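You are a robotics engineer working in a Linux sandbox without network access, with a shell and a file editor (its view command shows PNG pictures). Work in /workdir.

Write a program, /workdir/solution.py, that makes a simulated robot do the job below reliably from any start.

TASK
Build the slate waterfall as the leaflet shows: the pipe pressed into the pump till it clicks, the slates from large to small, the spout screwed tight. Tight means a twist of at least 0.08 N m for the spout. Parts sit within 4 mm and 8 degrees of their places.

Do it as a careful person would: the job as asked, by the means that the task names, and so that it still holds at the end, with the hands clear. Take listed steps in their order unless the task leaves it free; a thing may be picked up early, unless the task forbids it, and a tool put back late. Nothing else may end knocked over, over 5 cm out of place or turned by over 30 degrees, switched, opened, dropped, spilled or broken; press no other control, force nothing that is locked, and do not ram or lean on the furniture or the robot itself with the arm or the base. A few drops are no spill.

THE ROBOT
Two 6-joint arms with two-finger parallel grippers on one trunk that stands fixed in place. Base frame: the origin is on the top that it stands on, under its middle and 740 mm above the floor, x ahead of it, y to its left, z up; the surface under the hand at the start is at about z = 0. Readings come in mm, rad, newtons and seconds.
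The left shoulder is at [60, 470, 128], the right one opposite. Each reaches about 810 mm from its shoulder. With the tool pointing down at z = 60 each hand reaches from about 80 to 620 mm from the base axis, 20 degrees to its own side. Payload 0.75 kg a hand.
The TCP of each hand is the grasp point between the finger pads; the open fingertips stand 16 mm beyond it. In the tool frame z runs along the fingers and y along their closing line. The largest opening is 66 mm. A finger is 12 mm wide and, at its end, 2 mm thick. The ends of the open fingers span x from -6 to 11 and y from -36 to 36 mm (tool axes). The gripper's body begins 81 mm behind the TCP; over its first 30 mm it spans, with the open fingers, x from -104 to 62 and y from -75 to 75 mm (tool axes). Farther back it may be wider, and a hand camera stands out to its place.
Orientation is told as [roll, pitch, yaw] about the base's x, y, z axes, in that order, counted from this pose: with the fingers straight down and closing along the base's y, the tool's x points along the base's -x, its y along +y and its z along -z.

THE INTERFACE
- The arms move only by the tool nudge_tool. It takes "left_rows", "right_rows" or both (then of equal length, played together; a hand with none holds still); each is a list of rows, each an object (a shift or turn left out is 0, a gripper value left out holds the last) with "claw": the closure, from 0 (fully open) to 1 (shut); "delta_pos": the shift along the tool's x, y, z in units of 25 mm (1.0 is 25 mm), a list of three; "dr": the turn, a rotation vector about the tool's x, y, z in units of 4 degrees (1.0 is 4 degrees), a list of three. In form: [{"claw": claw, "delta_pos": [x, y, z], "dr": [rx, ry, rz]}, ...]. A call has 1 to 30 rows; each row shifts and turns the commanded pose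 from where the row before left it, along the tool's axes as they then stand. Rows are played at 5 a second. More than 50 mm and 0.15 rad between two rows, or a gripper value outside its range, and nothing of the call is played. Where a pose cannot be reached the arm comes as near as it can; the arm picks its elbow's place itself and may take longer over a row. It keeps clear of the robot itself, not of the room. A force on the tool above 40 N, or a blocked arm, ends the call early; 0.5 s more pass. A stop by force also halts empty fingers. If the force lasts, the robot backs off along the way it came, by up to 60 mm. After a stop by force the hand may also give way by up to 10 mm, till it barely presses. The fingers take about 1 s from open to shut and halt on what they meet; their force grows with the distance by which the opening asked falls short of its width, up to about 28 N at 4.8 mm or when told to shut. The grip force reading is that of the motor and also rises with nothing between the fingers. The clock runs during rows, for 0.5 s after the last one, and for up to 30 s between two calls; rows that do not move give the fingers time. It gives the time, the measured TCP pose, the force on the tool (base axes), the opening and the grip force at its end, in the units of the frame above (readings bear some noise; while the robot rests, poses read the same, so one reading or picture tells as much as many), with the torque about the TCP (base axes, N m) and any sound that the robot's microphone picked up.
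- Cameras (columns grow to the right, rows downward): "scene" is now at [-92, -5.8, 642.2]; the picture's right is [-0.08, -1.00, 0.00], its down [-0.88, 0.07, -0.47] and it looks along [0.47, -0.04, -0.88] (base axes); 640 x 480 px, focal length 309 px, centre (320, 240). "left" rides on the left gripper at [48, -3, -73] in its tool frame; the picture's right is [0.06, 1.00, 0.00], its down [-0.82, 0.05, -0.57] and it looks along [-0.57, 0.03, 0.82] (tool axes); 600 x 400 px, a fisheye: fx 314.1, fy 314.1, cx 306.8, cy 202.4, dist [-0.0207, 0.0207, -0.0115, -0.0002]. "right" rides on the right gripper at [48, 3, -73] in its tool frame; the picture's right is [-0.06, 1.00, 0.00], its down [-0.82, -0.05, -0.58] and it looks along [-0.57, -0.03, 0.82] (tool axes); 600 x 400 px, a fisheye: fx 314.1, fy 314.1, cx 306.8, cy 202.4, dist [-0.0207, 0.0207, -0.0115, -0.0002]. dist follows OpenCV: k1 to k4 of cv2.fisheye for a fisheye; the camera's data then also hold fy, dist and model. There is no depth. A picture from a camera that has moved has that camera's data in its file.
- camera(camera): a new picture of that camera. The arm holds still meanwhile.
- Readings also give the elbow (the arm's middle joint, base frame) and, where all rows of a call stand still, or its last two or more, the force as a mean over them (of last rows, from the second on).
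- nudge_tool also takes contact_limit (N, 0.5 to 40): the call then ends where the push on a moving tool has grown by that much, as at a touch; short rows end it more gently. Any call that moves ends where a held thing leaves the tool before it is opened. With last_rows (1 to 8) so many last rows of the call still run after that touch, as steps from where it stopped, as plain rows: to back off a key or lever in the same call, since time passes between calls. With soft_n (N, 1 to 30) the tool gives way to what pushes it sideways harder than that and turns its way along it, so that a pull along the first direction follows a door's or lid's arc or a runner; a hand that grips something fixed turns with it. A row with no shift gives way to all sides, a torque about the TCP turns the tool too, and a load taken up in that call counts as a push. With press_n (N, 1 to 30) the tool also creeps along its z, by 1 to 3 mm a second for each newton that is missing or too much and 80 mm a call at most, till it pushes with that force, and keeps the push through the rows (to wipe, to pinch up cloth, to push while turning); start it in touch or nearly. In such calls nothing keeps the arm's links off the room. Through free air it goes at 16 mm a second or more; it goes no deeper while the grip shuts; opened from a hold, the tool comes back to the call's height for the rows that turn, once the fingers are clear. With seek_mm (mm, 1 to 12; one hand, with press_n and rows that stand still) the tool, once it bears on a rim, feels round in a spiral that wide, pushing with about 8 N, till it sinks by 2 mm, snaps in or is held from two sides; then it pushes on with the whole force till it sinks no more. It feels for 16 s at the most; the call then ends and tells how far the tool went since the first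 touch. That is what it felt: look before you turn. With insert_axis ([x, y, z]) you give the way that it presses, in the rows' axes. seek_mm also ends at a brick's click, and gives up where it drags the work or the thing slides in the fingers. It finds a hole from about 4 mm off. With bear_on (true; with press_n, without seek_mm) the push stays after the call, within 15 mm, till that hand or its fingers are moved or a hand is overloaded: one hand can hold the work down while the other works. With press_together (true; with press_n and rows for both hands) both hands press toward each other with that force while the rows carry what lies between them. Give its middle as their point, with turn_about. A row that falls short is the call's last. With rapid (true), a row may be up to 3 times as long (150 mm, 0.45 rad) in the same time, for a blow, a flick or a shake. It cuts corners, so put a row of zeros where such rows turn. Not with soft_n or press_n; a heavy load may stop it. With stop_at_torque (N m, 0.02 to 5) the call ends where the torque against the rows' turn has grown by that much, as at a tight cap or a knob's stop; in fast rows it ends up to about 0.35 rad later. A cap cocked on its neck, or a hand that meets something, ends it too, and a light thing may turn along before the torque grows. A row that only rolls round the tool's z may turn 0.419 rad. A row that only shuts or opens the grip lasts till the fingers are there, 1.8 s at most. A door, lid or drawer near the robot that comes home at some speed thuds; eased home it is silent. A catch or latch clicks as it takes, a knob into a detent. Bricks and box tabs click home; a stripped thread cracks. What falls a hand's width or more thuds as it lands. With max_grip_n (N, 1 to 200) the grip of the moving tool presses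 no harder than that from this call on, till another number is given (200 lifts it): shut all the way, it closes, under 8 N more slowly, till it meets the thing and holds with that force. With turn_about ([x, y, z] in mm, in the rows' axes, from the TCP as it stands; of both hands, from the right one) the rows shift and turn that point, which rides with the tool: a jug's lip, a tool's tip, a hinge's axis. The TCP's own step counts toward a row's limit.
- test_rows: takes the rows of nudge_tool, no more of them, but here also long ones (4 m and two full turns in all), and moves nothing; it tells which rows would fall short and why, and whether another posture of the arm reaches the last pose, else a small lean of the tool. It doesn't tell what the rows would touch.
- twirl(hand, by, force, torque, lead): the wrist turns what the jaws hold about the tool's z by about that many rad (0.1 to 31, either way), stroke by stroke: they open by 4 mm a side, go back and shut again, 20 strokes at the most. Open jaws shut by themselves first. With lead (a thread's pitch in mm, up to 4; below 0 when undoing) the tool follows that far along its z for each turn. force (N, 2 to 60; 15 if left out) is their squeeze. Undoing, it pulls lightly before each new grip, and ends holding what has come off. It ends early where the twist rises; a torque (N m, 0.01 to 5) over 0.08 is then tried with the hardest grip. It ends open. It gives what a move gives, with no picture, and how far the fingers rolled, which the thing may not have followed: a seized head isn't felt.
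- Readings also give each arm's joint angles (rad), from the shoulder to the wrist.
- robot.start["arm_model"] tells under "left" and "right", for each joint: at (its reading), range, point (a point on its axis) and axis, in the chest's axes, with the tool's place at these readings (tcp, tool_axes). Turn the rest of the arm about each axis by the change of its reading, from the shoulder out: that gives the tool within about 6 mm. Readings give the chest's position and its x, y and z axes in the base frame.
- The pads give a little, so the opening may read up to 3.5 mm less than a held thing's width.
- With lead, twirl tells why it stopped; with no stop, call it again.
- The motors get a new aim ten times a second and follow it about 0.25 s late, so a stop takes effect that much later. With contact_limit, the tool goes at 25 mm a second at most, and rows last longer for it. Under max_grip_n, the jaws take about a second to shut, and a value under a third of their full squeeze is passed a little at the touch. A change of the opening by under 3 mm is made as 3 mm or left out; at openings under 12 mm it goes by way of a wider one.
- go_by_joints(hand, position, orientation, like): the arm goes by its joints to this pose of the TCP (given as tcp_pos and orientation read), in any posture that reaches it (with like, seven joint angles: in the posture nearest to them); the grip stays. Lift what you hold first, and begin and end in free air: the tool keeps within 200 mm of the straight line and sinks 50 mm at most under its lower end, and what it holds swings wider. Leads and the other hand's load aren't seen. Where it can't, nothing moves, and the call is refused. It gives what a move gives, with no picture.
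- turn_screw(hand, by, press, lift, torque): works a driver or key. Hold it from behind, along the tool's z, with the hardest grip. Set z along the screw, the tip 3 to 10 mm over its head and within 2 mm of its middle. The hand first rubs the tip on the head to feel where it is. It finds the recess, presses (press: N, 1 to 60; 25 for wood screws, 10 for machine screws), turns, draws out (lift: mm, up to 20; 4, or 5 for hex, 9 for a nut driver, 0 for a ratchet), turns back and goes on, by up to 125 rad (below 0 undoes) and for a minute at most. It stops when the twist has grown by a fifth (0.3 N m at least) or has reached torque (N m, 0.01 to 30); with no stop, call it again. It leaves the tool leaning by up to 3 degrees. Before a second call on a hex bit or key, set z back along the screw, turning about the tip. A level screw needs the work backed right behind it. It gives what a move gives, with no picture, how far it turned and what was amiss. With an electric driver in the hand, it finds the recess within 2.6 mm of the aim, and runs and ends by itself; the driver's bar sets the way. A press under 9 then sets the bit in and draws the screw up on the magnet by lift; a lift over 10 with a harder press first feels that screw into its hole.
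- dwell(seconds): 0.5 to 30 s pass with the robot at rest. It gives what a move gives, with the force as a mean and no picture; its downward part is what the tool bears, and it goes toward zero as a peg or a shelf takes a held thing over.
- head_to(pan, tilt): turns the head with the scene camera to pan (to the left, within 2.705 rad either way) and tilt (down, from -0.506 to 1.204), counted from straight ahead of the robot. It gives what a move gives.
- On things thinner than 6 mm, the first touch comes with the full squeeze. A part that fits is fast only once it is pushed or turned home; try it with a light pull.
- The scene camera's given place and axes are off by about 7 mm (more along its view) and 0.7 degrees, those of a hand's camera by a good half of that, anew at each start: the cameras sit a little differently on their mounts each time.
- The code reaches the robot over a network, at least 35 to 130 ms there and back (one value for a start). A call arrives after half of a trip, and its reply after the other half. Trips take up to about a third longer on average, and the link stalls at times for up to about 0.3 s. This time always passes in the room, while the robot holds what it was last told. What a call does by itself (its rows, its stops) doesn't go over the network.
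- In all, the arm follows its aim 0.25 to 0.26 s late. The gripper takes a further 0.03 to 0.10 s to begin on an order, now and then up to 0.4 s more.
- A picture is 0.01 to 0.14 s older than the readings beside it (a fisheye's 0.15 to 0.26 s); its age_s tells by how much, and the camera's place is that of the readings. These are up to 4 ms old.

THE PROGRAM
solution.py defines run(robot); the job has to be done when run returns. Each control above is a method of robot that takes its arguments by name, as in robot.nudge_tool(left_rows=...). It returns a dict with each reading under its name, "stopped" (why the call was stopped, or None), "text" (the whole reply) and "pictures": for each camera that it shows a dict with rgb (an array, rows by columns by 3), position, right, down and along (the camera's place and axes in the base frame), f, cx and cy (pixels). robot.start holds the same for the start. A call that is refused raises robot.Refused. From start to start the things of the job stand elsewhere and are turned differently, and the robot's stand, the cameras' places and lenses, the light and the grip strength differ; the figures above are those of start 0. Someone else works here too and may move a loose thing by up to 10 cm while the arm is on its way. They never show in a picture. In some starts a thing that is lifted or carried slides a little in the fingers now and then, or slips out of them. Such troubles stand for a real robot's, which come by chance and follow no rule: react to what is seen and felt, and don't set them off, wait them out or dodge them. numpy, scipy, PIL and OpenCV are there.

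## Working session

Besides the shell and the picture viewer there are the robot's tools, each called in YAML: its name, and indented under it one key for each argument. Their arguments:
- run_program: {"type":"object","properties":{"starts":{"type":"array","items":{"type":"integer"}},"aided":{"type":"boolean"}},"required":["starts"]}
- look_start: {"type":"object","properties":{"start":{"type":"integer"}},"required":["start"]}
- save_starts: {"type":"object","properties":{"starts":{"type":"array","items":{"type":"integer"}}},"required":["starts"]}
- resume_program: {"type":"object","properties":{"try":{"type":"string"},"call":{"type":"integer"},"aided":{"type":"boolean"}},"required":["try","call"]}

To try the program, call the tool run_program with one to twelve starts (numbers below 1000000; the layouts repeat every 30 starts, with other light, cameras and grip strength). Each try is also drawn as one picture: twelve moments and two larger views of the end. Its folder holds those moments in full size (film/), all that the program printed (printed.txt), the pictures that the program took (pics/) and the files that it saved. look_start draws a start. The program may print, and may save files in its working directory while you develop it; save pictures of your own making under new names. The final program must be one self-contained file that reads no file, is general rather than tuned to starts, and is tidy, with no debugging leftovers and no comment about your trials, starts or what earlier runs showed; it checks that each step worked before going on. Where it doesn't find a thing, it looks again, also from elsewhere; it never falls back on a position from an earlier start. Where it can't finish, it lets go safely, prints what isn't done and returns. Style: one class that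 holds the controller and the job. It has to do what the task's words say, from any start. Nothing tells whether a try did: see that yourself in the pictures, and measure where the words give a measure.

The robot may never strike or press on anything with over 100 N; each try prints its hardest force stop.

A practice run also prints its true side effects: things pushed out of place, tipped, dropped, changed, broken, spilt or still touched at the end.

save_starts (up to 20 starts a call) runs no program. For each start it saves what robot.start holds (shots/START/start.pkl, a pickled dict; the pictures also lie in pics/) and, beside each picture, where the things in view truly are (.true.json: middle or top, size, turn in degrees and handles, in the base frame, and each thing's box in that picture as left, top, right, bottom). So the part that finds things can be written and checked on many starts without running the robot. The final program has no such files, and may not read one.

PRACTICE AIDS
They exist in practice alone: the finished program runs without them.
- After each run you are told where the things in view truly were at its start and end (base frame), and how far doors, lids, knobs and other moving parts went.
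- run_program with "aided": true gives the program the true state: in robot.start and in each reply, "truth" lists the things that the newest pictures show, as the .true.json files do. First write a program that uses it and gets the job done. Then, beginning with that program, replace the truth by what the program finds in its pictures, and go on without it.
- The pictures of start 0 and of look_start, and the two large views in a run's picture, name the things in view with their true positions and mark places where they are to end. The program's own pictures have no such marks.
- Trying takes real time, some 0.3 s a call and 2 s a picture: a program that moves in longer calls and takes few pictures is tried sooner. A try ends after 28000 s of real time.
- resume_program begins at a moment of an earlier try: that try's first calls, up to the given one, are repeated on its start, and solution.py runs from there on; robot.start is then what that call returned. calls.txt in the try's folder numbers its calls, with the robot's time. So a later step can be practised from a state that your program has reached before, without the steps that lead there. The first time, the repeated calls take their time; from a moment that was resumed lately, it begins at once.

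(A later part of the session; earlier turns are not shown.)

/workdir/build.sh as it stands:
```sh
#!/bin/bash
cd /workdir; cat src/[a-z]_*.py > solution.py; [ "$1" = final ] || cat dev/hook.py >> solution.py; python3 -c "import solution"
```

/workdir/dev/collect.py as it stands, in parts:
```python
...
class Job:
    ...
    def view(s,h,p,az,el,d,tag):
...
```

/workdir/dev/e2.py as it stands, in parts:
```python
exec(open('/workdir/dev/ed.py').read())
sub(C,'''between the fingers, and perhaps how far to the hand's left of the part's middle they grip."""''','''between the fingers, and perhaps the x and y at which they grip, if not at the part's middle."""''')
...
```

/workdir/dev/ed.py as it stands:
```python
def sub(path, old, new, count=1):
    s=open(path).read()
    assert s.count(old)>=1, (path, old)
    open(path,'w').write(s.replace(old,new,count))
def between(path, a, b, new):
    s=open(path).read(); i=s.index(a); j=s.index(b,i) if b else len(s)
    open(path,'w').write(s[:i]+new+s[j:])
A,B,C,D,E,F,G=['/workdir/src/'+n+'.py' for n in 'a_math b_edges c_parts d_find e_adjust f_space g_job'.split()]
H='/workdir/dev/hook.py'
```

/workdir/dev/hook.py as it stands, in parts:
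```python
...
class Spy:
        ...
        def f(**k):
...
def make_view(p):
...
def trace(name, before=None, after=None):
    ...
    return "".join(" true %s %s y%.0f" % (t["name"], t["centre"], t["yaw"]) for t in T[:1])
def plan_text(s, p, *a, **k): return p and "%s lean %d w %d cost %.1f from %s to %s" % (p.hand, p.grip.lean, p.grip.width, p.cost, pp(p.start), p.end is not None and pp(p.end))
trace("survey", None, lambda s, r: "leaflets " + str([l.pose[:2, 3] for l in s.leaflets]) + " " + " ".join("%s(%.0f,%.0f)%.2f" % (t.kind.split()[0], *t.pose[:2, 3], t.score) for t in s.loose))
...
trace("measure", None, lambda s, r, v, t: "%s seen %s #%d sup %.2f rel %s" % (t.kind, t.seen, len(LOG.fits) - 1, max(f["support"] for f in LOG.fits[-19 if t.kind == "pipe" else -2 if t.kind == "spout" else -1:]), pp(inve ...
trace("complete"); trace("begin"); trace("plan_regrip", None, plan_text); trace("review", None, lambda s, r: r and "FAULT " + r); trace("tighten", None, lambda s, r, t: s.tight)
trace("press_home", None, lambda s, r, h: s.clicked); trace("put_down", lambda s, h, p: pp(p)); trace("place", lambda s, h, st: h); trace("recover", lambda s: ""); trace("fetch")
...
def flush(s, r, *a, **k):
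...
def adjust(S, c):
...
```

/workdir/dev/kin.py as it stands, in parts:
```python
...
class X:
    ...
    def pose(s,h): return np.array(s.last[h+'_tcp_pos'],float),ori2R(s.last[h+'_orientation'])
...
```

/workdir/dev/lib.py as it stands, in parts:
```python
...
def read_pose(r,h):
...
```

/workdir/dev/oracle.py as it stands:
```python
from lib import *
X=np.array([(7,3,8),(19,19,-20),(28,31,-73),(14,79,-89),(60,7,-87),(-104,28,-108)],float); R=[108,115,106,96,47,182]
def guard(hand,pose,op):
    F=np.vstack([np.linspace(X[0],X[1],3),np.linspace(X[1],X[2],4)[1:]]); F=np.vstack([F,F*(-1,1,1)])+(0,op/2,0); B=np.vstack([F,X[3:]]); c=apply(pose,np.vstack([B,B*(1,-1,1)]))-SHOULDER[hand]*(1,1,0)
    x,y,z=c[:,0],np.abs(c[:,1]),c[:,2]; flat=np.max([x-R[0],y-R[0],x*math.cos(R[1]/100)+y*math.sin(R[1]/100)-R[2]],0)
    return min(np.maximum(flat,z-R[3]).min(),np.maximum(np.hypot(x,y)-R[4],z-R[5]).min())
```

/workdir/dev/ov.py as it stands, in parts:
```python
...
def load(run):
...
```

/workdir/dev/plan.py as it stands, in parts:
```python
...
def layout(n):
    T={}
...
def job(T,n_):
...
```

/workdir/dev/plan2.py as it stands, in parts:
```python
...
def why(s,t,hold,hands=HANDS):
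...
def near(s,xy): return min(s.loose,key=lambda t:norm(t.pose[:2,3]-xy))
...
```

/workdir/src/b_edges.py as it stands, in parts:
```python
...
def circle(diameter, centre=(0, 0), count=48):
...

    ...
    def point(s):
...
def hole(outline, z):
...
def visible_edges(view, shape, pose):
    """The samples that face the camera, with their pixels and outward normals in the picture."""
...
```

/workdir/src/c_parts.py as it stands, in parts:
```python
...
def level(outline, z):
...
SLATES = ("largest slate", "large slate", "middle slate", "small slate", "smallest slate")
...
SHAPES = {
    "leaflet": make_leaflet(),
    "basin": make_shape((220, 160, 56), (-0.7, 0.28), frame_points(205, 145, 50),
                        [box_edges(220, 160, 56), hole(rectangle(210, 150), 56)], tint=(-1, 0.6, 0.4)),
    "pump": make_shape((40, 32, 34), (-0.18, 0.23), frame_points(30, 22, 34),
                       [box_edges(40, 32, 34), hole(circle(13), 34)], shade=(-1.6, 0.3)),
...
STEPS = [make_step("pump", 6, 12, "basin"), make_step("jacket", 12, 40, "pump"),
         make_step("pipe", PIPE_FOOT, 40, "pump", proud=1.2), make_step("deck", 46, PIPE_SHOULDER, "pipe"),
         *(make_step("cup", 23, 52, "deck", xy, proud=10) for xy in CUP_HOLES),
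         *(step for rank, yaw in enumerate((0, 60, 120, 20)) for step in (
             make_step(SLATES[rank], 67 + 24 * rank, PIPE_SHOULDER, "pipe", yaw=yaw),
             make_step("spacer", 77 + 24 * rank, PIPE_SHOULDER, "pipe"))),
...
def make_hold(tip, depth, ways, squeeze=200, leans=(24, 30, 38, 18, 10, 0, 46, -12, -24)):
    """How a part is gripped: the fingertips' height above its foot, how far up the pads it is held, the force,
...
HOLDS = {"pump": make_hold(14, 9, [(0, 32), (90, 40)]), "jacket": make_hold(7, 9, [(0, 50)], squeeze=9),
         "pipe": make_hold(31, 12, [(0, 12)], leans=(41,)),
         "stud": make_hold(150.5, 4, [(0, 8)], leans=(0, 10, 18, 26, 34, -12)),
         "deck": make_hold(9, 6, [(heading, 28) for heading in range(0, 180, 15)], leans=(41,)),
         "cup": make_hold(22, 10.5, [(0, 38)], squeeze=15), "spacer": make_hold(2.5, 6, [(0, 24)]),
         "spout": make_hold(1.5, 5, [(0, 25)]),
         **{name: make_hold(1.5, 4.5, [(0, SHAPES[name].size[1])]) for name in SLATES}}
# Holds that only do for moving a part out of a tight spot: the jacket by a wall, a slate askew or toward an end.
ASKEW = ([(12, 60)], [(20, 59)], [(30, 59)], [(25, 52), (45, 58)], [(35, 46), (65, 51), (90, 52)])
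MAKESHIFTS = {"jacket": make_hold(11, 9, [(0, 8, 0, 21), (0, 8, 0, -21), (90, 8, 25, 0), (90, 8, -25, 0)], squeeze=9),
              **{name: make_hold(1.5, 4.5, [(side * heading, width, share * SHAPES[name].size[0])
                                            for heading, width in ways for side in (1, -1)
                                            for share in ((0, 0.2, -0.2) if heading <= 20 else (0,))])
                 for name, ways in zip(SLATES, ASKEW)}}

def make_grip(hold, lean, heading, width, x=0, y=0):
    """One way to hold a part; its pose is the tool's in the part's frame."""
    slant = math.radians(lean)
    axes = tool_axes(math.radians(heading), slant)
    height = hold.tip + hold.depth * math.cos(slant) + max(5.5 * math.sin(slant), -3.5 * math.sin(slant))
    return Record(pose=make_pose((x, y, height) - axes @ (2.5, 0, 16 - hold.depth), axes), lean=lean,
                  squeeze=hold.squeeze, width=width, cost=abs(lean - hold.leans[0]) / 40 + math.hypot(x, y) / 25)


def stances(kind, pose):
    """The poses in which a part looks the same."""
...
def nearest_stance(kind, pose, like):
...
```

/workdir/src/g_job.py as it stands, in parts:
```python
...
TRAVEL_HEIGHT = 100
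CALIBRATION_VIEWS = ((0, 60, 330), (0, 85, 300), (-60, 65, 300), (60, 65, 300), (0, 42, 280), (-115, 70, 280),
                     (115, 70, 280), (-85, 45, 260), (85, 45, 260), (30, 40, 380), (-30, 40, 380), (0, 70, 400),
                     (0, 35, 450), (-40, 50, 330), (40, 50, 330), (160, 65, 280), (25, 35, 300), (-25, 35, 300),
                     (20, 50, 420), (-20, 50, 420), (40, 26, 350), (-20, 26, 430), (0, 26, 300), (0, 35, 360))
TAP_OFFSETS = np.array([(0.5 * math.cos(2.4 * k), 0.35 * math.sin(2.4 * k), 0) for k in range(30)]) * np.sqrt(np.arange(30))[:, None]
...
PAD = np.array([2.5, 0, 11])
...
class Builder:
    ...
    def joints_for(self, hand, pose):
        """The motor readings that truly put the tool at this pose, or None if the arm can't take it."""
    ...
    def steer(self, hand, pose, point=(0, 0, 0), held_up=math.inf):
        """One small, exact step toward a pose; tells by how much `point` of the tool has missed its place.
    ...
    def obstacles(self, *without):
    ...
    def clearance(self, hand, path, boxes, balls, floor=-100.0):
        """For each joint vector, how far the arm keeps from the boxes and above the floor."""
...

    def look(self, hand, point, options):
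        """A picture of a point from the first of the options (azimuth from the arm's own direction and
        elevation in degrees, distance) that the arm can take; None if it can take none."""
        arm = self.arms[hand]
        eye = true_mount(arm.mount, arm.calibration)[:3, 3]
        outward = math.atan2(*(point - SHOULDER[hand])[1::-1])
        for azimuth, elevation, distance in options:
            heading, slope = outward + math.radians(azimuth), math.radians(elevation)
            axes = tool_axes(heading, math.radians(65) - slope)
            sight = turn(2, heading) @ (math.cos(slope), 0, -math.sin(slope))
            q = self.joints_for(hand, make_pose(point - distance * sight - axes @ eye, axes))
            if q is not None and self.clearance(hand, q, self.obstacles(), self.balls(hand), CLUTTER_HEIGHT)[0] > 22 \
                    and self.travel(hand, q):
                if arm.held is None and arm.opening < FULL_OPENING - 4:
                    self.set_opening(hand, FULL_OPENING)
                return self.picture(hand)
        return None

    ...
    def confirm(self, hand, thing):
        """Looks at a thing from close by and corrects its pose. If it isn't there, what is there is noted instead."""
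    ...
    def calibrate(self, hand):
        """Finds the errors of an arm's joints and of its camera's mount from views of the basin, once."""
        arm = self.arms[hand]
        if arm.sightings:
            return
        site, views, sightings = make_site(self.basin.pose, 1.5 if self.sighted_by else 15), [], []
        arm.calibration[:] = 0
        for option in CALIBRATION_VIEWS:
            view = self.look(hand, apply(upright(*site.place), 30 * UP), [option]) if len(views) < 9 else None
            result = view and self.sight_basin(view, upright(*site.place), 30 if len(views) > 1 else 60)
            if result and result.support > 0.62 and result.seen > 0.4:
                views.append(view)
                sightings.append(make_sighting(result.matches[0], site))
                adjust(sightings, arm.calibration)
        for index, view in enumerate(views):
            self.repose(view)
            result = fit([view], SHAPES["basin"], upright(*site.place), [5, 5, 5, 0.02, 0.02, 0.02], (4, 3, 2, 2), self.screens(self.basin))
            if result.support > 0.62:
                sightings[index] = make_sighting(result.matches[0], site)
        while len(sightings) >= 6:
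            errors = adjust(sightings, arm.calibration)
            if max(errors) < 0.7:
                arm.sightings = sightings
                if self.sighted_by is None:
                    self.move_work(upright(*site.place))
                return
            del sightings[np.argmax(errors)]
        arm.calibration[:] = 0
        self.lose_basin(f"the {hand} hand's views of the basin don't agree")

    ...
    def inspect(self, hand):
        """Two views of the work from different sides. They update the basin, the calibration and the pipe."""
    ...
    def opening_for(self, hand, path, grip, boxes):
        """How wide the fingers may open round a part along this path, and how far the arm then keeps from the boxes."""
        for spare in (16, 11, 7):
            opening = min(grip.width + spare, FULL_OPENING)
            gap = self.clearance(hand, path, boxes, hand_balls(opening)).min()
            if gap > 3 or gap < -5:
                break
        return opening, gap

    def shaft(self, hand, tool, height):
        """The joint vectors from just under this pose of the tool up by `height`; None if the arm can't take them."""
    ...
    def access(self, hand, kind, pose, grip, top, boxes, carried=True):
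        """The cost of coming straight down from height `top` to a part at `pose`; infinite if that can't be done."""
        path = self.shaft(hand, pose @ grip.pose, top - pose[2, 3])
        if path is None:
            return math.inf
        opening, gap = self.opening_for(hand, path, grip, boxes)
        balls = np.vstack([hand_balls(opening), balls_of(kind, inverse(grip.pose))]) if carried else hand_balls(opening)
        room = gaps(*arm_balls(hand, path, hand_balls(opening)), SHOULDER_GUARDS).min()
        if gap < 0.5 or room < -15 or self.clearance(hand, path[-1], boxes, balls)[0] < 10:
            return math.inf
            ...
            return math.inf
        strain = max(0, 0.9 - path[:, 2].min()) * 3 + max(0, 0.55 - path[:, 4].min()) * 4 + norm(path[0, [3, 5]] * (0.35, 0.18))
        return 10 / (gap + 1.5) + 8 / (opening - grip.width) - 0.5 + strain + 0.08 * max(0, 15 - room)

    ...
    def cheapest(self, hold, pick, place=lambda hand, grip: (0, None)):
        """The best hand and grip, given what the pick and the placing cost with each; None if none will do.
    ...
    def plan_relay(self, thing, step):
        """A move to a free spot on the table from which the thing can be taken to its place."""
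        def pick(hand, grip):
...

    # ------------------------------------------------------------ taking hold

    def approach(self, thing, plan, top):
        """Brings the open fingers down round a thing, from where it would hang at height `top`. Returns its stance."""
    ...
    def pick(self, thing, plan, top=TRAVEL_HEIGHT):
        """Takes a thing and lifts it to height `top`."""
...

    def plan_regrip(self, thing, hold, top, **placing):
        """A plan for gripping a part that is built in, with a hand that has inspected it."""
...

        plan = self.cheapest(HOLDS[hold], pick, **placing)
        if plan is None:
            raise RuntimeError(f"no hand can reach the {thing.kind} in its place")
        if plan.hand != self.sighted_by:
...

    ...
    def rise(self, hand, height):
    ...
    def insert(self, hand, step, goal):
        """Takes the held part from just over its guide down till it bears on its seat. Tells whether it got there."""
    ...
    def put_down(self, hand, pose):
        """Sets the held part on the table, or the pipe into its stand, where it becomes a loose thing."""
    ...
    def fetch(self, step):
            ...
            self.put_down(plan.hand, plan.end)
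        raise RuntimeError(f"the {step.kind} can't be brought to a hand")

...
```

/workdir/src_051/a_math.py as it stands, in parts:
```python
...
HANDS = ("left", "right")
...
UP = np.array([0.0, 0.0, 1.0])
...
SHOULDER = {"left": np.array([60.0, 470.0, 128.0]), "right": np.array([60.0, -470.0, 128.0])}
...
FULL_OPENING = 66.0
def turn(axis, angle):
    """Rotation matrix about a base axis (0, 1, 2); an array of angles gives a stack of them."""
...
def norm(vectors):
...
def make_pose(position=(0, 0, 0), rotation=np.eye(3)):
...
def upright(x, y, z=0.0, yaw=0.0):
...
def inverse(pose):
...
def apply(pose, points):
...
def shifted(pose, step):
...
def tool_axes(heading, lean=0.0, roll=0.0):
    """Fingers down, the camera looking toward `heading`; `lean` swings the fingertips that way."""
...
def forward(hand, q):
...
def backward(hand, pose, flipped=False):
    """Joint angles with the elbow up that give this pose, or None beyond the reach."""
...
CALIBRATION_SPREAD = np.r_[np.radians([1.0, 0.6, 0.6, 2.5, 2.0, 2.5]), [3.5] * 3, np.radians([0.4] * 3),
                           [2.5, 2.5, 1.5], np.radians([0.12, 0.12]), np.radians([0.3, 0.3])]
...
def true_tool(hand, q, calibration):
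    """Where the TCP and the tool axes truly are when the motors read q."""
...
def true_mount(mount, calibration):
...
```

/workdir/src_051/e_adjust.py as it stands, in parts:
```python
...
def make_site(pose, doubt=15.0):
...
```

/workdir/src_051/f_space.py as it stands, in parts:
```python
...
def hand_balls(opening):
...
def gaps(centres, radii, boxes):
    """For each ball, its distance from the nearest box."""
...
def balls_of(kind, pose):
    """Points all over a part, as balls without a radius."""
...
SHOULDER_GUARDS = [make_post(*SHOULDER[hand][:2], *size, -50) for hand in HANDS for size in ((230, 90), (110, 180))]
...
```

View /workdir/view/a.png

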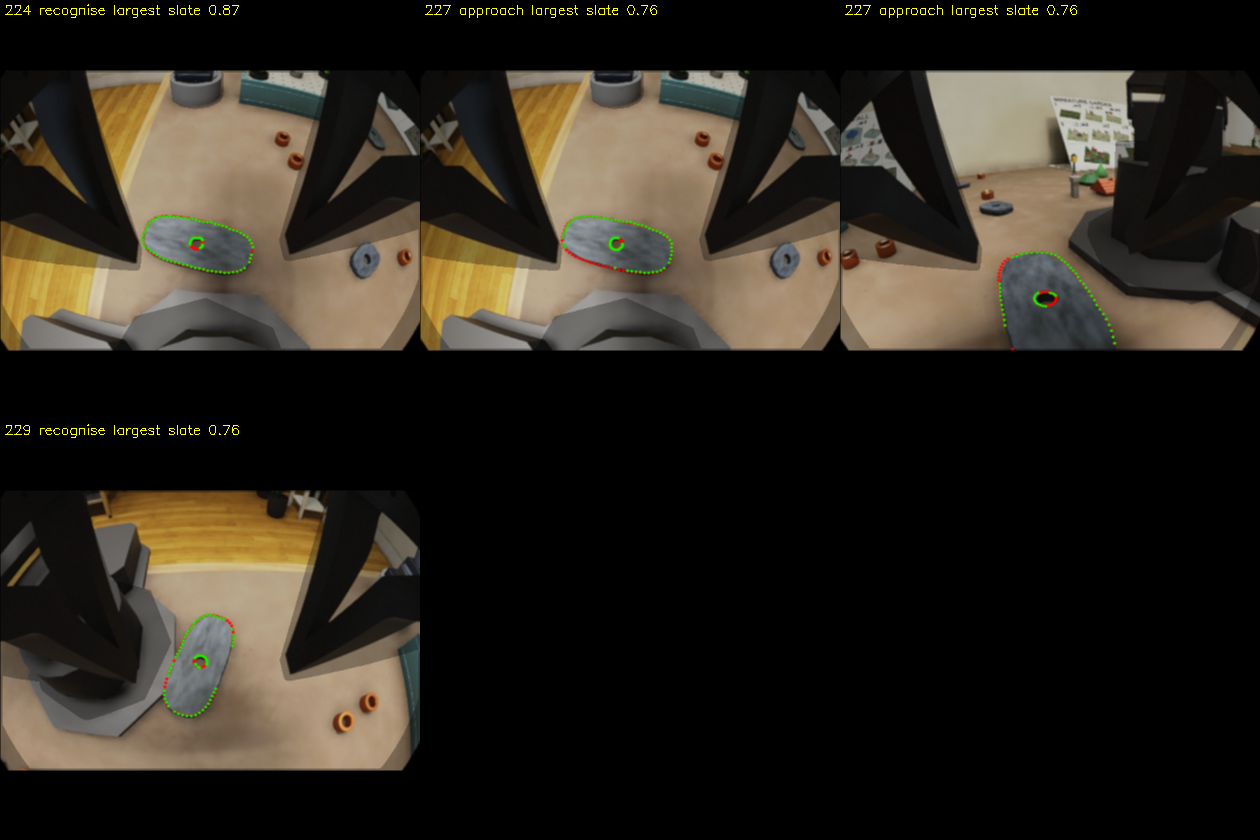

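```bash
cd /workdir/dev; cat > /tmp/w.py <<'EOF'
import sys; sys.path.insert(0,'/workdir/dev')
from plan2 import *
s=job(layout(29),29); t=near(s,(35,-315)); why(s,t,HOLDS[t.kind]); why(s,t,MAKESHIFTS[t.kind])
print('closed'); 
for hand in HANDS:
    R=[]
    for lean in (10,18,24,30,38,46):
        for h in range(0,360,15):
            g=make_grip(make_hold(7,3,[]),lean,h,0); P=upright(*t.pose[:2,3])@g.pose; path=s.shaft(hand,P,100)
            if path is None: continue
            gap=s.clearance(hand,path,s.obstacles(t),hand_balls(0)).min(); o=min(guard(hand,forward(hand,q),0) for q in path)
            R.append((round(min(gap,o)),lean,h,np.round(path[0],1).tolist()))
    print(hand,sorted(R)[::-1][:5])
EOF
python3 /tmp/w.py; sed -n 1,58p ../src/a_math.py | grep -n "JOINT\|SHOULDER\|_ARM\|HAND_L"
```

```text
right (np.float64(-9.6), 'gap 13 room -3 oracle -10 top 47', (0, 56), 30, -9)
right (np.float64(-9.7), 'gap 15 room -5 oracle -10 top 47', (0, 56), -24, 171)
right (np.float64(-10.5), 'gap 13 room -8 oracle -10 top 45', (0, 56), 24, -9)
right (np.float64(-11.6), 'gap 13 room -12 oracle -12 top 42', (0, 56), 18, -9)
right (np.float64(4.6), 'gap 30 room 20 oracle 5 top 70', (-12, 60, -24.8), 46, -9)
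right (np.float64(0.8), 'gap 18 room 8 oracle 1 top 58', (-12, 60, 0), 46, -9)
right (np.float64(0.7), 'gap 30 room 20 oracle 1 top 70', (-12, 60, -24.8), 38, -9)
right (np.float64(-2.4), 'gap 30 room 20 oracle -2 top 70', (-12, 60, -24.8), 30, -9)
closed
left []
right [(40, 46, 225, [1.3, 0.2, 2.4, 0.4, 1.3, -2.9]), (36, 38, 225, [1.3, 0.1, 2.5, 0.3, 1.2, -2.8]), (36, 30, 240, [1.5, -0.0, 2.5, 0.2, 1.2, -2.9]), (35, 46, 210, [1.1, 0.1, 2.5, 0.5, 1.3, -2.8]), (32, 38, 210, [1.2, 0.0, 2.5, 0.4, 1.2, -2.8])]
18:SHOULDER = {"left": np.array([60.0, 470.0, 128.0]), "right": np.array([60.0, -470.0, 128.0])}
19:JOINT_SIGN = {"left": np.array([-1, 1, 1, -1, 1, -1]), "right": np.ones(6)}
20:JOINT_LOW = np.array([-3.0, -1.765, 0.35, -2.7, 0.22, -2.9])
21:JOINT_HIGH = np.array([3.0, 1.17, 3.05, 2.7, 2.15, 2.9])
22:JOINT_STIFFNESS = np.array([300.0, 300.0, 300.0, 80.0, 80.0, 80.0])
23:UPPER_ARM = np.array([59.5, 0.0, 300.0])
25:HAND_LENGTH = 199.8
```

```bash
cd /workdir; python3 - <<'EOF'
exec(open('/workdir/dev/ed.py').read())
between(C,'# Holds that only do for','def make_grip','''# Holds that only do for moving a part out of a tight spot: the jacket by a wall, a slate askew or by its hole.
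ASKEW = ([(12, 60)], [(20, 59)], [(30, 59)], [(25, 52), (45, 58)], [(35, 46), (65, 51), (90, 52)])
MAKESHIFTS = {"jacket": make_hold(11, 9, [(0, 8, 0, 21), (0, 8, 0, -21), (90, 8, 25, 0), (90, 8, -25, 0)], squeeze=9),
              **{name: make_hold(1.5, 4.5, [(side * heading, width) for heading, width in ways for side in (1, -1)])
                 for name, ways in zip(SLATES, ASKEW)}}
HOOK = make_hold(6.3, 6, [(heading, 0) for heading in range(0, 180, 15)], leans=(38, 30, 46))


''')
sub(G,'opening = min(grip.width + spare, FULL_OPENING)','opening = min(grip.width + spare, FULL_OPENING) if grip.width else 0')
sub(G,'8 / (opening - grip.width) - 0.5','8 / max(opening - grip.width, 4) - 0.5')
sub(G,'''    # ------------------------------------------------------------ taking hold
''','''    def plan_drag(self, slate):
        """A straight pull, with the shut fingertips in a slate's hole, to where there is more room round it."""
        boxes, points, options = self.obstacles(slate), balls_of(slate.kind, slate.pose)[:, :3], []
        for way in level(np.vstack([circle(2 * length, count=16) for length in (70, 120)]), 0):
            end, room = slate.pose[:3, 3] + way, gaps(points + np.linspace((0, 0, 0), way, 7)[:, None], 0, boxes).min(1)
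            if room.min() > min(room[0], 6) - 1 and end[0] > 40:
                reach = max(norm(end[:2] - SHOULDER[hand][:2]) for hand in HANDS)
                options.append((min(room[-1], gaps(end, 0, SHOULDER_GUARDS) - 30, 50) - 0.1 * (reach + norm(way)), way))
        for _, way in sorted(options, key=lambda option: -option[0])[:6]:
            def pull(hand, grip):
                return min(((sum(self.access(hand, slate.kind, pose, grip, TRAVEL_HEIGHT, boxes, False)
                                 for pose in (stance, shifted(stance, way))), stance)
                            for stance in stances(slate.kind, slate.pose)), key=lambda option: option[0])

            plan = self.cheapest(HOOK, pull)
            if plan:
                plan.end = shifted(plan.start, way)
                return plan
        return None

    # ------------------------------------------------------------ taking hold
''')
sub(G,'''    def plan_regrip(''','''    def drag(self, slate, plan):
        """Hooks the shut fingertips into a slate's hole and pulls it over the table."""
        start = self.approach(slate, plan, TRAVEL_HEIGHT) @ plan.grip.pose
        way = (plan.end - plan.start)[:3, 3] * (1, 1, 0)
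        for step in np.linspace((0, 0, 0), way, int(norm(way) / 6))[1:]:
            if norm(self.steer(plan.hand, shifted(start, step), PAD)[:2]) > 6:
                raise RuntimeError(f"the {slate.kind} doesn't follow the pull")
            slate.pose[:2, 3] = plan.start[:2, 3] + step[:2]
        self.rise(plan.hand, TRAVEL_HEIGHT)

    def plan_regrip(''')
between(G,'''            if plan is None:
                raise RuntimeError(f"no hand can take''','''        raise RuntimeError(f"the {step.kind} can't be brought''','''            plan = plan or step.kind in SLATES and self.plan_drag(thing)
            if not plan:
                raise RuntimeError(f"no hand can take the {step.kind} to its place")
            if direct and self.sighted_by != plan.hand:
                self.inspect(plan.hand)
            if thing.view.hand != plan.hand and not self.confirm(plan.hand, thing):
                continue
            plan.start = nearest_stance(thing.kind, thing.pose, plan.start)
            if not plan.grip.width:
                self.drag(thing, plan)
                continue
            self.pick(thing, plan)
            if direct:
                return plan.hand
            self.put_down(plan.hand, plan.end)
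''')
sub(H,'trace("complete"); ','trace("drag", lambda s, t, p: t.kind + " " + plan_text(s, p), flush_later); trace("complete"); ')
sub(H,'def plan_text(','def flush_later(s, r, *a): return flush(s, None)\ndef plan_text(')
EOF
cd dev; cat > /tmp/w.py <<'EOF'
import sys; sys.path.insert(0,'/workdir/dev')
from plan2 import *
s=job(layout(29),29); t=near(s,(35,-315)); 
for pose in (t.pose, upright(80,-340,0,math.radians(157))):
    t.pose=pose; t0=time.time(); s.n=0; r=s.plan_relay(t,STEPS[6]); print(r and r.cost, time.time()-t0, s.n); t0=time.time(); s.n=0; p=s.plan_drag(t); print(p and (p.hand,p.cost,p.grip.lean,p.start[:2,3],p.end[:2,3]), time.time()-t0, s.n)
EOF
python3 /tmp/w.py
cat > mc.py <<'EOF'
from plan import *
from ov import load
F,I=load('051_start135'); lens=[v[3] for f in F for v in f['views'] if v[1]=='right'][0]
st=pickle.load(open('/workdir/shots/2/start.pkl','rb'))
mount=inverse(read_pose(st,'right'))@make_view(st['pictures']['right']).pose
def options(s,hand,point,opts):
    eye=mount[:3,3]; outward=math.atan2(*(point-SHOULDER[hand])[1::-1]); Q=[]
    for azimuth,elevation,distance,*aside in opts:
        heading,slope=outward+math.radians(azimuth),math.radians(elevation)
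        axes=tool_axes(heading,math.radians(65)-slope)
        sight=turn(2,heading)@(math.cos(slope),0,-math.sin(slope))
        if aside: axes=turn(2,math.radians(aside[0]))@tool_axes(heading,math.radians(65-aside[1])-slope)
        q=s.joints_for(hand,make_pose(point-distance*sight-axes@eye,axes))
        if q is not None and s.clearance(hand,q,s.obstacles(),hand_balls(66),70)[0]>22: Q.append((q,(azimuth,elevation,distance,*aside)))
    return Q
def trial(s,hand,Q,rng,basin):
    true=rng.normal(size=19)*CALIBRATION_SPREAD; site=make_site(basin,1.5); site.prior[:2]+=rng.normal(size=2)*1.5; S=[]
    for q,_ in Q:
        V=Record(lens=lens,pose=make_pose(*true_tool(hand,q,true))@true_mount(mount,true))
        e=visible_edges(V,SHAPES['basin'],basin); k=np.flatnonzero((np.abs(e.uv-(300,200))<(280,190)).all(1))[::3]
        bias=rng.normal(size=2)*0.25; uv=e.uv[k]+bias+(e.uv[k]-e.uv[k].mean(0))*rng.normal()*0.003+rng.normal(size=(len(k),2))*0.3
        S.append(Record(hand=hand,q=q,mount=mount,lens=lens,site=site,points=e.points[k],uv=uv,normals=e.normals[k],weight=np.ones(len(k))*12/len(k)/.25))
    cal=np.zeros(19)
    for i in range(len(S)): adjust(S[:i+1],cal)
    out=[]
    for xy in ((200,-150),(450,-200),(150,50)):
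        p=np.r_[xy,0.]; h=math.atan2(*(p-SHOULDER[hand])[1::-1])
        G=make_pose(p+8*UP,tool_axes(h,0.4)); q1=backward(hand,shifted(G,52*UP)); q0=backward(hand,G)
        T=lambda q,c: make_pose(*true_tool(hand,q,c))
        c1,c2=T(q1,true)@true_mount(mount,true),T(q1,cal)@true_mount(mount,cal)
        tip=apply(T(q0,true),(2.5,0,16)); est=apply(T(q0,cal),(2.5,0,16))
        seen=apply(c2@inverse(c1),tip)
        out.append(np.r_[est-seen,est[2]-tip[2]])
    return out
def evaluate(n,hand,opts,most=9):
    s=job(layout(n),n); Q=options(s,hand,apply(s.basin.pose,30*UP),opts)[:most]; rng=np.random.default_rng(0)
    if len(Q)<2: return print(n,hand,len(Q))
    E=np.array([trial(s,hand,Q,rng,s.basin.pose) for _ in range(25)])
    print(n,hand,s.basin.pose[:2,3],len(Q),np.round(np.sqrt((E**2).mean((0,1))),2),[o for _,o in Q] if n==15 else '')
if __name__=='__main__':
    for n in (8,9,7,6,15): evaluate(n,'right',CALIBRATION_VIEWS)
    more=CALIBRATION_VIEWS+((0,45,480,35,0),(0,45,480,-35,0),(0,50,520,0,20),(0,25,420,40,10),(0,25,420,-40,10),(35,25,480,0,0),(-35,25,480,0,0),(0,20,350,0,15),(0,30,560,0,25))
    for n in (6,15): evaluate(n,'right',more)
    evaluate(15,'right',more,12)
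EOF
python3 mc.py
```

```text
None 0.11772894859313965 18
('right', np.float64(4.637905183838239), 38, array([  35., -315.]), array([  61.79, -250.33])) 0.25220584869384766 40
None 0.10978198051452637 0
('right', np.float64(5.52638969799802), 38, array([  80., -340.]), array([  80., -270.])) 0.25095534324645996 43
8 right [324. -34.] 9 [0.44 0.3  0.54 0.63] 
9 right [299.  54.] 9 [0.76 0.59 1.38 1.58] 
7 right [217. 177.] 9 [0.92 1.13 0.95 0.9 ] 
6 right [335. 201.] 9 [0.93 0.82 1.38 1.21] 
15 right [385. 252.] 7 [0.79 0.87 1.34 1.29] [(0, 35, 450), (25, 35, 300), (-25, 35, 300), (40, 26, 350), (-20, 26, 430), (0, 26, 300), (0, 35, 360)]
6 right [335. 201.] 9 [0.93 0.82 1.38 1.21] 
15 right [385. 252.] 9 [0.69 0.59 0.98 0.94] [(0, 35, 450), (25, 35, 300), (-25, 35, 300), (40, 26, 350), (-20, 26, 430), (0, 26, 300), (0, 35, 360), (0, 45, 480, 35, 0), (0, 45, 480, -35, 0)]
15 right [385. 252.] 12 [0.41 0.44 1.13 1.16] [(0, 35, 450), (25, 35, 300), (-25, 35, 300), (40, 26, 350), (-20, 26, 430), (0, 26, 300), (0, 35, 360), (0, 45, 480, 35, 0), (0, 45, 480, -35, 0), (0, 25, 420, 40, 10), (0, 25, 420, -40, 10), (35, 25, 480, 0, 0)]
```

```bash
cd /workdir; python3 - <<'EOF'
exec(open('/workdir/dev/ed.py').read())
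between(G,'    def look(self','            sight = turn(2, heading)','''    def look(self, hand, point, options):
        """A picture of a point from the first of the options that the arm can take; None if it can take none.
        Each is the azimuth from the arm's own direction and the elevation in degrees, the distance, and perhaps
        an angle by which the camera aims past the point."""
        arm = self.arms[hand]
        eye = true_mount(arm.mount, arm.calibration)[:3, 3]
        outward = math.atan2(*(point - SHOULDER[hand])[1::-1])
        for option in options:
            azimuth, elevation, distance, past = (*option, 0)[:4]
            heading, slope = outward + math.radians(azimuth), math.radians(elevation)
            axes = tool_axes(heading + math.radians(past), math.radians(65 + abs(past) / 3) - slope)
''')
sub(G,'(0, 26, 300), (0, 35, 360))','''(0, 26, 300), (0, 35, 360),
                     (0, 40, 480, 35), (0, 40, 480, -35), (0, 28, 420, 35), (0, 28, 420, -35), (25, 28, 480),
                     (-25, 28, 480), (0, 45, 520), (10, 35, 380, 25), (-10, 35, 380, -25))''')
sub(G,'while len(sightings) >= 6:','while len(sightings) >= 5:')
EOF
./build.sh
```

```text
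(no output)
```

run_program:
  starts: [159,179,165,150,152,153,154,155]
  aided: true

```text
start 159: the program ran to its end; ended at 1108 s after 656 calls; force stops 2, the hardest at 42 N; side effects: none; picture: runs/053_start159/film.png
truly, at the start (base frame, mm): waterfall basin middle [299.0, 54.0, 28.0], turned -26.0 degrees; cordless pump middle [314.0, 298.0, 17.0], turned 110.0 degrees; filter jacket middle [190.0, 352.0, 13.0], turned -4.0 degrees; basin deck middle [391.0, 436.0, 11.0], turned -170.0 degrees; largest slate middle [301.0, -198.0, 5.0], turned 10.0 degrees; spacer middle [229.0, -118.0, 7.0], turned 6.0 degrees; large slate middle [422.0, -372.0, 5.0], turned -1.0 degrees; spacer middle [375.0, -124.0, 7.0], turned -144.0 degrees; middle slate middle [104.0, -268.0, 5.0], turned -70.0 degrees; spacer middle [219.0, -333.0, 7.0], turned 147.0 degrees; small slate middle [608.0, -290.0, 5.0], turned -106.0 degrees; spacer middle [290.0, -296.0, 7.0], turned 84.0 degrees; smallest slate middle [119.0, 73.0, 5.0], turned -81.0 degrees; plant cup middle [128.0, -46.0, 33.0], turned 96.0 degrees; plant cup middle [478.0, -293.0, 33.0], turned -46.0 degrees; riser pipe middle [222.0, 423.0, 84.0], turned -101.0 degrees
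truly, at the end (base frame, mm): waterfall basin middle [299.0, 54.0, 28.0], turned -26.0 degrees; cordless pump middle [299.0, 53.0, 23.0], turned 154.0 degrees; filter jacket middle [300.0, 52.0, 25.0], turned -26.0 degrees; basin deck middle [391.0, 436.0, 11.0], turned -170.0 degrees; largest slate middle [301.0, -198.0, 5.0], turned 10.0 degrees; spacer middle [229.0, -118.0, 7.0], turned 6.0 degrees; large slate middle [422.0, -372.0, 5.0], turned -1.0 degrees; spacer middle [375.0, -124.0, 7.0], turned -144.0 degrees; middle slate middle [104.0, -268.0, 5.0], turned -70.0 degrees; spacer middle [219.0, -333.0, 7.0], turned 147.0 degrees; small slate middle [608.0, -290.0, 5.0], turned -106.0 degrees; spacer middle [290.0, -296.0, 7.0], turned 84.0 degrees; smallest slate middle [119.0, 73.0, 5.0], turned -81.0 degrees; plant cup middle [128.0, -46.0, 33.0], turned 96.0 degrees; plant cup middle [478.0, -293.0, 33.0], turned -46.0 degrees; riser pipe middle [222.0, 423.0, 84.0], turned -101.0 degrees
SystemError('too many recoveries')
rec 9 tests 105 END t=1108 cpu=59 pics=134

start 179: the program ran to its end; ended at 1972 s after 1458 calls; force stops 0; side effects: none; picture: runs/053_start179/film.png
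truly, at the start (base frame, mm): waterfall basin middle [204.0, 35.0, 28.0], turned 172.0 degrees; cordless pump middle [182.0, 374.0, 17.0], turned 148.0 degrees; filter jacket middle [260.0, 488.0, 13.0], turned -19.0 degrees; basin deck middle [421.0, 284.0, 11.0], turned -90.0 degrees; largest slate middle [35.0, -315.0, 5.0], turned 171.0 degrees; spacer middle [153.0, -133.0, 7.0], turned 12.0 degrees; large slate middle [490.0, -256.0, 5.0], turned 100.0 degrees; spacer middle [168.0, -179.0, 7.0], turned -131.0 degrees; middle slate middle [385.0, -58.0, 5.0], turned -85.0 degrees; spacer middle [589.0, -350.0, 7.0], turned -54.0 degrees; small slate middle [358.0, -178.0, 5.0], turned 84.0 degrees; spacer middle [339.0, -330.0, 7.0], turned -26.0 degrees; smallest slate middle [253.0, -329.0, 5.0], turned -144.0 degrees; plant cup middle [330.0, -256.0, 33.0], turned 17.0 degrees; plant cup middle [246.0, -221.0, 33.0], turned -1.0 degrees; riser pipe middle [271.0, 380.0, 84.0], turned -120.0 degrees
truly, at the end (base frame, mm): waterfall basin middle [204.0, 35.0, 28.0], turned 172.0 degrees; basin deck middle [204.0, 36.0, 57.0], turned 172.0 degrees; largest slate middle [205.0, 36.0, 72.0], turned -7.0 degrees; large slate middle [205.0, 36.0, 96.0], turned -126.0 degrees; middle slate middle [205.0, 36.0, 120.0], turned -68.0 degrees; small slate middle [205.0, 36.0, 144.0], turned 12.0 degrees; smallest slate middle [205.0, 36.0, 168.0], turned -97.0 degrees; plant cup middle [120.0, 1.0, 56.0], turned -36.0 degrees; plant cup middle [288.0, 72.0, 56.0], turned 38.0 degrees; spout middle [204.0, 36.0, 189.0], turned 110.0 degrees; wiper head middle [55.0, 685.0, 23.0], turned -90.0 degrees; rake head middle [105.0, 745.0, 22.0], turned -90.0 degrees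; brush head middle [5.0, 745.0, 20.0], turned -90.0 degrees; cottage middle [250.0, -635.0, 26.0], turned -90.0 degrees; cottage roof middle [250.0, -540.0, 16.0], turned -90.0 degrees; fir trunk middle [335.0, -645.0, 34.0], turned -90.0 degrees
the spout isn't seen in its place
rec 7 tests 71 END t=1972 cpu=69 pics=171

start 165: the program ran to its end; ended at 431 s after 353 calls; force stops 0; side effects: fall pipe is still touched; picture: runs/053_start165/film.png
truly, at the start (base frame, mm): waterfall basin middle [385.0, 252.0, 28.0], turned -89.0 degrees; cordless pump middle [267.0, 507.0, 17.0], turned 106.0 degrees; filter jacket middle [175.0, 720.0, 13.0], turned 107.0 degrees; basin deck middle [411.0, 511.0, 11.0], turned -96.0 degrees; largest slate middle [225.0, 219.0, 5.0], turned -89.0 degrees; spacer middle [259.0, 31.0, 7.0], turned 41.0 degrees; large slate middle [122.0, 318.0, 5.0], turned -123.0 degrees; spacer middle [74.0, 170.0, 7.0], turned 28.0 degrees; middle slate middle [386.0, 12.0, 5.0], turned 132.0 degrees; spacer middle [567.0, -171.0, 7.0], turned -160.0 degrees; small slate middle [391.0, -146.0, 5.0], turned -105.0 degrees; spacer middle [93.0, 31.0, 7.0], turned -85.0 degrees; smallest slate middle [559.0, -73.0, 5.0], turned -154.0 degrees; plant cup middle [198.0, 46.0, 33.0], turned -124.0 degrees; plant cup middle [243.0, -113.0, 33.0], turned 144.0 degrees; riser pipe middle [228.0, 593.0, 84.0], turned -87.0 degrees
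truly, at the end (base frame, mm): waterfall basin middle [385.0, 252.0, 28.0], turned -89.0 degrees; cordless pump middle [385.0, 252.0, 23.0], turned 91.0 degrees; filter jacket middle [384.0, 251.0, 25.0], turned -89.0 degrees; basin deck middle [411.0, 511.0, 11.0], turned -96.0 degrees; largest slate middle [225.0, 219.0, 5.0], turned -89.0 degrees; spacer middle [259.0, 31.0, 7.0], turned 41.0 degrees; large slate middle [122.0, 318.0, 5.0], turned -123.0 degrees; spacer middle [74.0, 170.0, 7.0], turned 28.0 degrees; middle slate middle [386.0, 12.0, 5.0], turned 132.0 degrees; spacer middle [567.0, -171.0, 7.0], turned -160.0 degrees; small slate middle [391.0, -146.0, 5.0], turned -105.0 degrees; spacer middle [93.0, 31.0, 7.0], turned -85.0 degrees; smallest slate middle [559.0, -73.0, 5.0], turned -154.0 degrees; plant cup middle [198.0, 46.0, 33.0], turned -124.0 degrees; plant cup middle [243.0, -113.0, 33.0], turned 144.0 degrees; riser pipe middle [402.0, 283.0, 161.0], turned -180.0 degrees
SystemError('too many recoveries')
rec 9 tests 24 END t=431 cpu=19 pics=47

start 150: the program ran to its end; ended at 1808 s after 1538 calls; force stops 0; side effects: none; picture: runs/053_start150/film.png
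truly, at the start (base frame, mm): waterfall basin middle [178.0, 9.0, 28.0], turned 2.0 degrees; cordless pump middle [396.0, 75.0, 17.0], turned -100.0 degrees; filter jacket middle [35.0, 168.0, 13.0], turned -119.0 degrees; basin deck middle [334.0, 295.0, 11.0], turned -90.0 degrees; largest slate middle [189.0, -203.0, 5.0], turned -84.0 degrees; spacer middle [347.0, -129.0, 7.0], turned -92.0 degrees; large slate middle [414.0, -182.0, 5.0], turned -84.0 degrees; spacer middle [355.0, -453.0, 7.0], turned 47.0 degrees; middle slate middle [386.0, -47.0, 5.0], turned 47.0 degrees; spacer middle [357.0, -303.0, 7.0], turned -123.0 degrees; small slate middle [31.0, -131.0, 5.0], turned -117.0 degrees; spacer middle [438.0, -363.0, 7.0], turned -86.0 degrees; smallest slate middle [276.0, -313.0, 5.0], turned 160.0 degrees; plant cup middle [161.0, -342.0, 33.0], turned -166.0 degrees; plant cup middle [349.0, -509.0, 33.0], turned -8.0 degrees; riser pipe middle [158.0, 322.0, 84.0], turned -101.0 degrees
truly, at the end (base frame, mm): waterfall basin middle [178.0, 10.0, 28.0], turned 2.0 degrees; basin deck middle [177.0, 10.0, 57.0], turned 2.0 degrees; largest slate middle [178.0, 10.0, 72.0], turned 2.0 degrees; spacer middle [178.0, 10.0, 108.0], turned -75.0 degrees; large slate middle [178.0, 10.0, 96.0], turned -118.0 degrees; middle slate middle [178.0, 10.0, 120.0], turned 122.0 degrees; spacer middle [178.0, 10.0, 156.0], turned -30.0 degrees; small slate middle [178.0, 10.0, 144.0], turned -159.0 degrees; spacer middle [178.0, 10.0, 132.0], turned -70.0 degrees; smallest slate middle [178.0, 10.0, 168.0], turned -91.0 degrees; plant cup middle [101.0, -38.0, 56.0], turned 46.0 degrees; plant cup middle [254.0, 59.0, 56.0], turned 9.0 degrees; riser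 pipe middle [178.0, 10.0, 105.0], turned 111.0 degrees; spout middle [178.0, 10.0, 189.0], turned 42.0 degrees; cottage middle [200.0, -685.0, 26.0], turned -90.0 degrees; rake head middle [55.0, 695.0, 22.0], turned -90.0 degrees
The waterfall is built.
rec 2 tests 292 END t=1808 cpu=47 pics=138

start 152: the program ran to its end; ended at 1756 s after 1537 calls; force stops 0; side effects: none; picture: runs/053_start152/film.png
truly, at the start (base frame, mm): waterfall basin middle [286.0, 12.0, 28.0], turned -85.0 degrees; cordless pump middle [442.0, 16.0, 17.0], turned 48.0 degrees; filter jacket middle [112.0, 22.0, 13.0], turned 101.0 degrees; basin deck middle [373.0, 255.0, 11.0], turned -94.0 degrees; largest slate middle [240.0, -215.0, 5.0], turned -90.0 degrees; spacer middle [506.0, -321.0, 7.0], turned -64.0 degrees; large slate middle [459.0, -503.0, 5.0], turned -24.0 degrees; spacer middle [46.0, -291.0, 7.0], turned 81.0 degrees; middle slate middle [45.0, -136.0, 5.0], turned 86.0 degrees; spacer middle [171.0, -325.0, 7.0], turned -16.0 degrees; small slate middle [431.0, -348.0, 5.0], turned 8.0 degrees; spacer middle [357.0, -202.0, 7.0], turned -127.0 degrees; smallest slate middle [437.0, -157.0, 5.0], turned 172.0 degrees; plant cup middle [436.0, -257.0, 33.0], turned -176.0 degrees; plant cup middle [556.0, -411.0, 33.0], turned 120.0 degrees; riser pipe middle [214.0, 358.0, 84.0], turned -60.0 degrees
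truly, at the end (base frame, mm): waterfall basin middle [286.0, 13.0, 28.0], turned -85.0 degrees; basin deck middle [286.0, 13.0, 57.0], turned -86.0 degrees; largest slate middle [286.0, 13.0, 72.0], turned -86.0 degrees; spacer middle [286.0, 14.0, 156.0], turned 1.0 degrees; large slate middle [286.0, 13.0, 96.0], turned -25.0 degrees; middle slate middle [286.0, 14.0, 120.0], turned 34.0 degrees; small slate middle [286.0, 14.0, 144.0], turned 114.0 degrees; smallest slate middle [287.0, 14.0, 168.0], turned -179.0 degrees; plant cup middle [235.0, 87.0, 56.0], turned -69.0 degrees; plant cup middle [338.0, -61.0, 56.0], turned -142.0 degrees; spout middle [286.0, 13.0, 189.0], turned 71.0 degrees; wiper head middle [55.0, 635.0, 23.0], turned -90.0 degrees; rake head middle [105.0, 695.0, 22.0], turned -90.0 degrees; brush head middle [5.0, 695.0, 20.0], turned -90.0 degrees; cottage middle [250.0, -685.0, 26.0], turned -90.0 degrees; cottage roof middle [250.0, -590.0, 16.0], turned -90.0 degrees
The waterfall is built.
rec 2 tests 230 END t=1756 cpu=50 pics=154

start 153: the program ran to its end; ended at 1739 s after 1383 calls; force stops 0; side effects: none; picture: runs/053_start153/film.png
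truly, at the start (base frame, mm): waterfall basin middle [328.0, -9.0, 28.0], turned -89.0 degrees; cordless pump middle [119.0, 15.0, 17.0], turned -95.0 degrees; filter jacket middle [169.0, 91.0, 13.0], turned 152.0 degrees; basin deck middle [446.0, 365.0, 11.0], turned 157.0 degrees; largest slate middle [237.0, -225.0, 5.0], turned -70.0 degrees; spacer middle [508.0, -404.0, 7.0], turned -177.0 degrees; large slate middle [398.0, -248.0, 5.0], turned 154.0 degrees; spacer middle [375.0, -339.0, 7.0], turned -177.0 degrees; middle slate middle [617.0, -306.0, 5.0], turned 30.0 degrees; spacer middle [407.0, -164.0, 7.0], turned 41.0 degrees; small slate middle [275.0, -405.0, 5.0], turned 129.0 degrees; spacer middle [430.0, -537.0, 7.0], turned 161.0 degrees; smallest slate middle [65.0, -144.0, 5.0], turned 93.0 degrees; plant cup middle [453.0, -109.0, 33.0], turned -84.0 degrees; plant cup middle [110.0, -353.0, 33.0], turned -129.0 degrees; riser pipe middle [264.0, 284.0, 84.0], turned -118.0 degrees
truly, at the end (base frame, mm): waterfall basin middle [328.0, -9.0, 28.0], turned -89.0 degrees; basin deck middle [328.0, -8.0, 57.0], turned -89.0 degrees; largest slate middle [328.0, -8.0, 72.0], turned -90.0 degrees; spacer middle [328.0, -9.0, 156.0], turned -103.0 degrees; large slate middle [328.0, -9.0, 96.0], turned -29.0 degrees; middle slate middle [328.0, -9.0, 120.0], turned 31.0 degrees; small slate middle [328.0, -9.0, 144.0], turned -70.0 degrees; smallest slate middle [328.0, -9.0, 168.0], turned 179.0 degrees; plant cup middle [281.0, 69.0, 56.0], turned -159.0 degrees; plant cup middle [374.0, -86.0, 56.0], turned -116.0 degrees; riser pipe middle [328.0, -9.0, 105.0], turned 62.0 degrees; spout middle [328.0, -9.0, 189.0], turned -92.0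 degrees; wiper head middle [55.0, 635.0, 23.0], turned -90.0 degrees; rake head middle [105.0, 695.0, 22.0], turned -90.0 degrees; brush head middle [5.0, 695.0, 20.0], turned -90.0 degrees; cottage middle [250.0, -685.0, 26.0], turned -90.0 degrees
the spout isn't seen in its place
rec 1 tests 28 END t=1739 cpu=57 pics=147

start 154: the program ran to its end; ended at 2011 s after 1623 calls; force stops 0; side effects: none; picture: runs/053_start154/film.png
truly, at the start (base frame, mm): waterfall basin middle [327.0, -47.0, 28.0], turned -180.0 degrees; cordless pump middle [373.0, 103.0, 17.0], turned 180.0 degrees; filter jacket middle [44.0, 266.0, 13.0], turned -48.0 degrees; basin deck middle [402.0, 277.0, 11.0], turned 93.0 degrees; largest slate middle [264.0, -266.0, 5.0], turned -102.0 degrees; spacer middle [452.0, -161.0, 7.0], turned -16.0 degrees; large slate middle [161.0, -125.0, 5.0], turned 98.0 degrees; spacer middle [180.0, -322.0, 7.0], turned 118.0 degrees; middle slate middle [23.0, -155.0, 5.0], turned 67.0 degrees; spacer middle [245.0, -415.0, 7.0], turned 65.0 degrees; small slate middle [588.0, -348.0, 5.0], turned 40.0 degrees; spacer middle [445.0, -376.0, 7.0], turned 26.0 degrees; smallest slate middle [421.0, -304.0, 5.0], turned -140.0 degrees; plant cup middle [372.0, -187.0, 33.0], turned -172.0 degrees; plant cup middle [534.0, -237.0, 33.0], turned -16.0 degrees; riser pipe middle [274.0, 248.0, 84.0], turned -101.0 degrees
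truly, at the end (base frame, mm): waterfall basin middle [327.0, -47.0, 28.0], turned -180.0 degrees; basin deck middle [328.0, -47.0, 57.0], turned -180.0 degrees; largest slate middle [328.0, -46.0, 72.0], turned 0.0 degrees; spacer middle [328.0, -47.0, 156.0], turned -64.0 degrees; large slate middle [328.0, -47.0, 96.0], turned -120.0 degrees; spacer middle [328.0, -46.0, 84.0], turned -123.0 degrees; middle slate middle [328.0, -46.0, 120.0], turned 120.0 degrees; spacer middle [328.0, -47.0, 108.0], turned -146.0 degrees; small slate middle [328.0, -47.0, 144.0], turned 21.0 degrees; spacer middle [328.0, -47.0, 132.0], turned 86.0 degrees; smallest slate middle [328.0, -47.0, 168.0], turned -92.0 degrees; plant cup middle [250.0, -93.0, 56.0], turned -123.0 degrees; plant cup middle [406.0, -1.0, 56.0], turned -33.0 degrees; riser pipe middle [327.0, -47.0, 105.0], turned 146.0 degrees; spout middle [327.0, -47.0, 189.0], turned 83.0 degrees; wiper head middle [55.0, 635.0, 23.0], turned -90.0 degrees
The waterfall is built.
rec 1 tests 245 END t=2011 cpu=51 pics=155

start 155: the program ran to its end; ended at 1939 s after 1472 calls; force stops 0; side effects: none; picture: runs/053_start155/film.png
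truly, at the start (base frame, mm): waterfall basin middle [316.0, 134.0, 28.0], turned -85.0 degrees; cordless pump middle [453.0, 51.0, 17.0], turned -42.0 degrees; filter jacket middle [75.0, 139.0, 13.0], turned -122.0 degrees; basin deck middle [428.0, 460.0, 11.0], turned -104.0 degrees; largest slate middle [280.0, -186.0, 5.0], turned -66.0 degrees; spacer middle [621.0, -236.0, 7.0], turned -149.0 degrees; large slate middle [127.0, 44.0, 5.0], turned -172.0 degrees; spacer middle [447.0, -91.0, 7.0], turned 29.0 degrees; middle slate middle [400.0, -194.0, 5.0], turned -124.0 degrees; spacer middle [614.0, -349.0, 7.0], turned -157.0 degrees; small slate middle [68.0, -314.0, 5.0], turned 108.0 degrees; spacer middle [541.0, -209.0, 7.0], turned -17.0 degrees; smallest slate middle [372.0, -348.0, 5.0], turned -173.0 degrees; plant cup middle [198.0, -313.0, 33.0], turned 149.0 degrees; plant cup middle [443.0, -316.0, 33.0], turned 4.0 degrees; riser pipe middle [281.0, 443.0, 84.0], turned -92.0 degrees
truly, at the end (base frame, mm): waterfall basin middle [316.0, 134.0, 28.0], turned -85.0 degrees; basin deck middle [316.0, 134.0, 57.0], turned -85.0 degrees; largest slate middle [316.0, 134.0, 72.0], turned 95.0 degrees; spacer middle [316.0, 134.0, 156.0], turned -146.0 degrees; large slate middle [316.0, 134.0, 96.0], turned -25.0 degrees; middle slate middle [316.0, 134.0, 120.0], turned -146.0 degrees; small slate middle [316.0, 134.0, 144.0], turned -66.0 degrees; smallest slate middle [316.0, 134.0, 168.0], turned 3.0 degrees; plant cup middle [368.0, 61.0, 56.0], turned 110.0 degrees; plant cup middle [263.0, 208.0, 56.0], turned -68.0 degrees; spout middle [316.0, 134.0, 189.0], turned -78.0 degrees; wiper head middle [55.0, 735.0, 23.0], turned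 -90.0 degrees; rake head middle [105.0, 795.0, 22.0], turned -90.0 degrees; cottage middle [250.0, -585.0, 26.0], turned -90.0 degrees; brush head middle [5.0, 795.0, 20.0], turned -90.0 degrees; fir trunk middle [335.0, -595.0, 34.0], turned -90.0 degrees
the spout isn't seen in its place
rec 1 tests 77 END t=1939 cpu=50 pics=161
```

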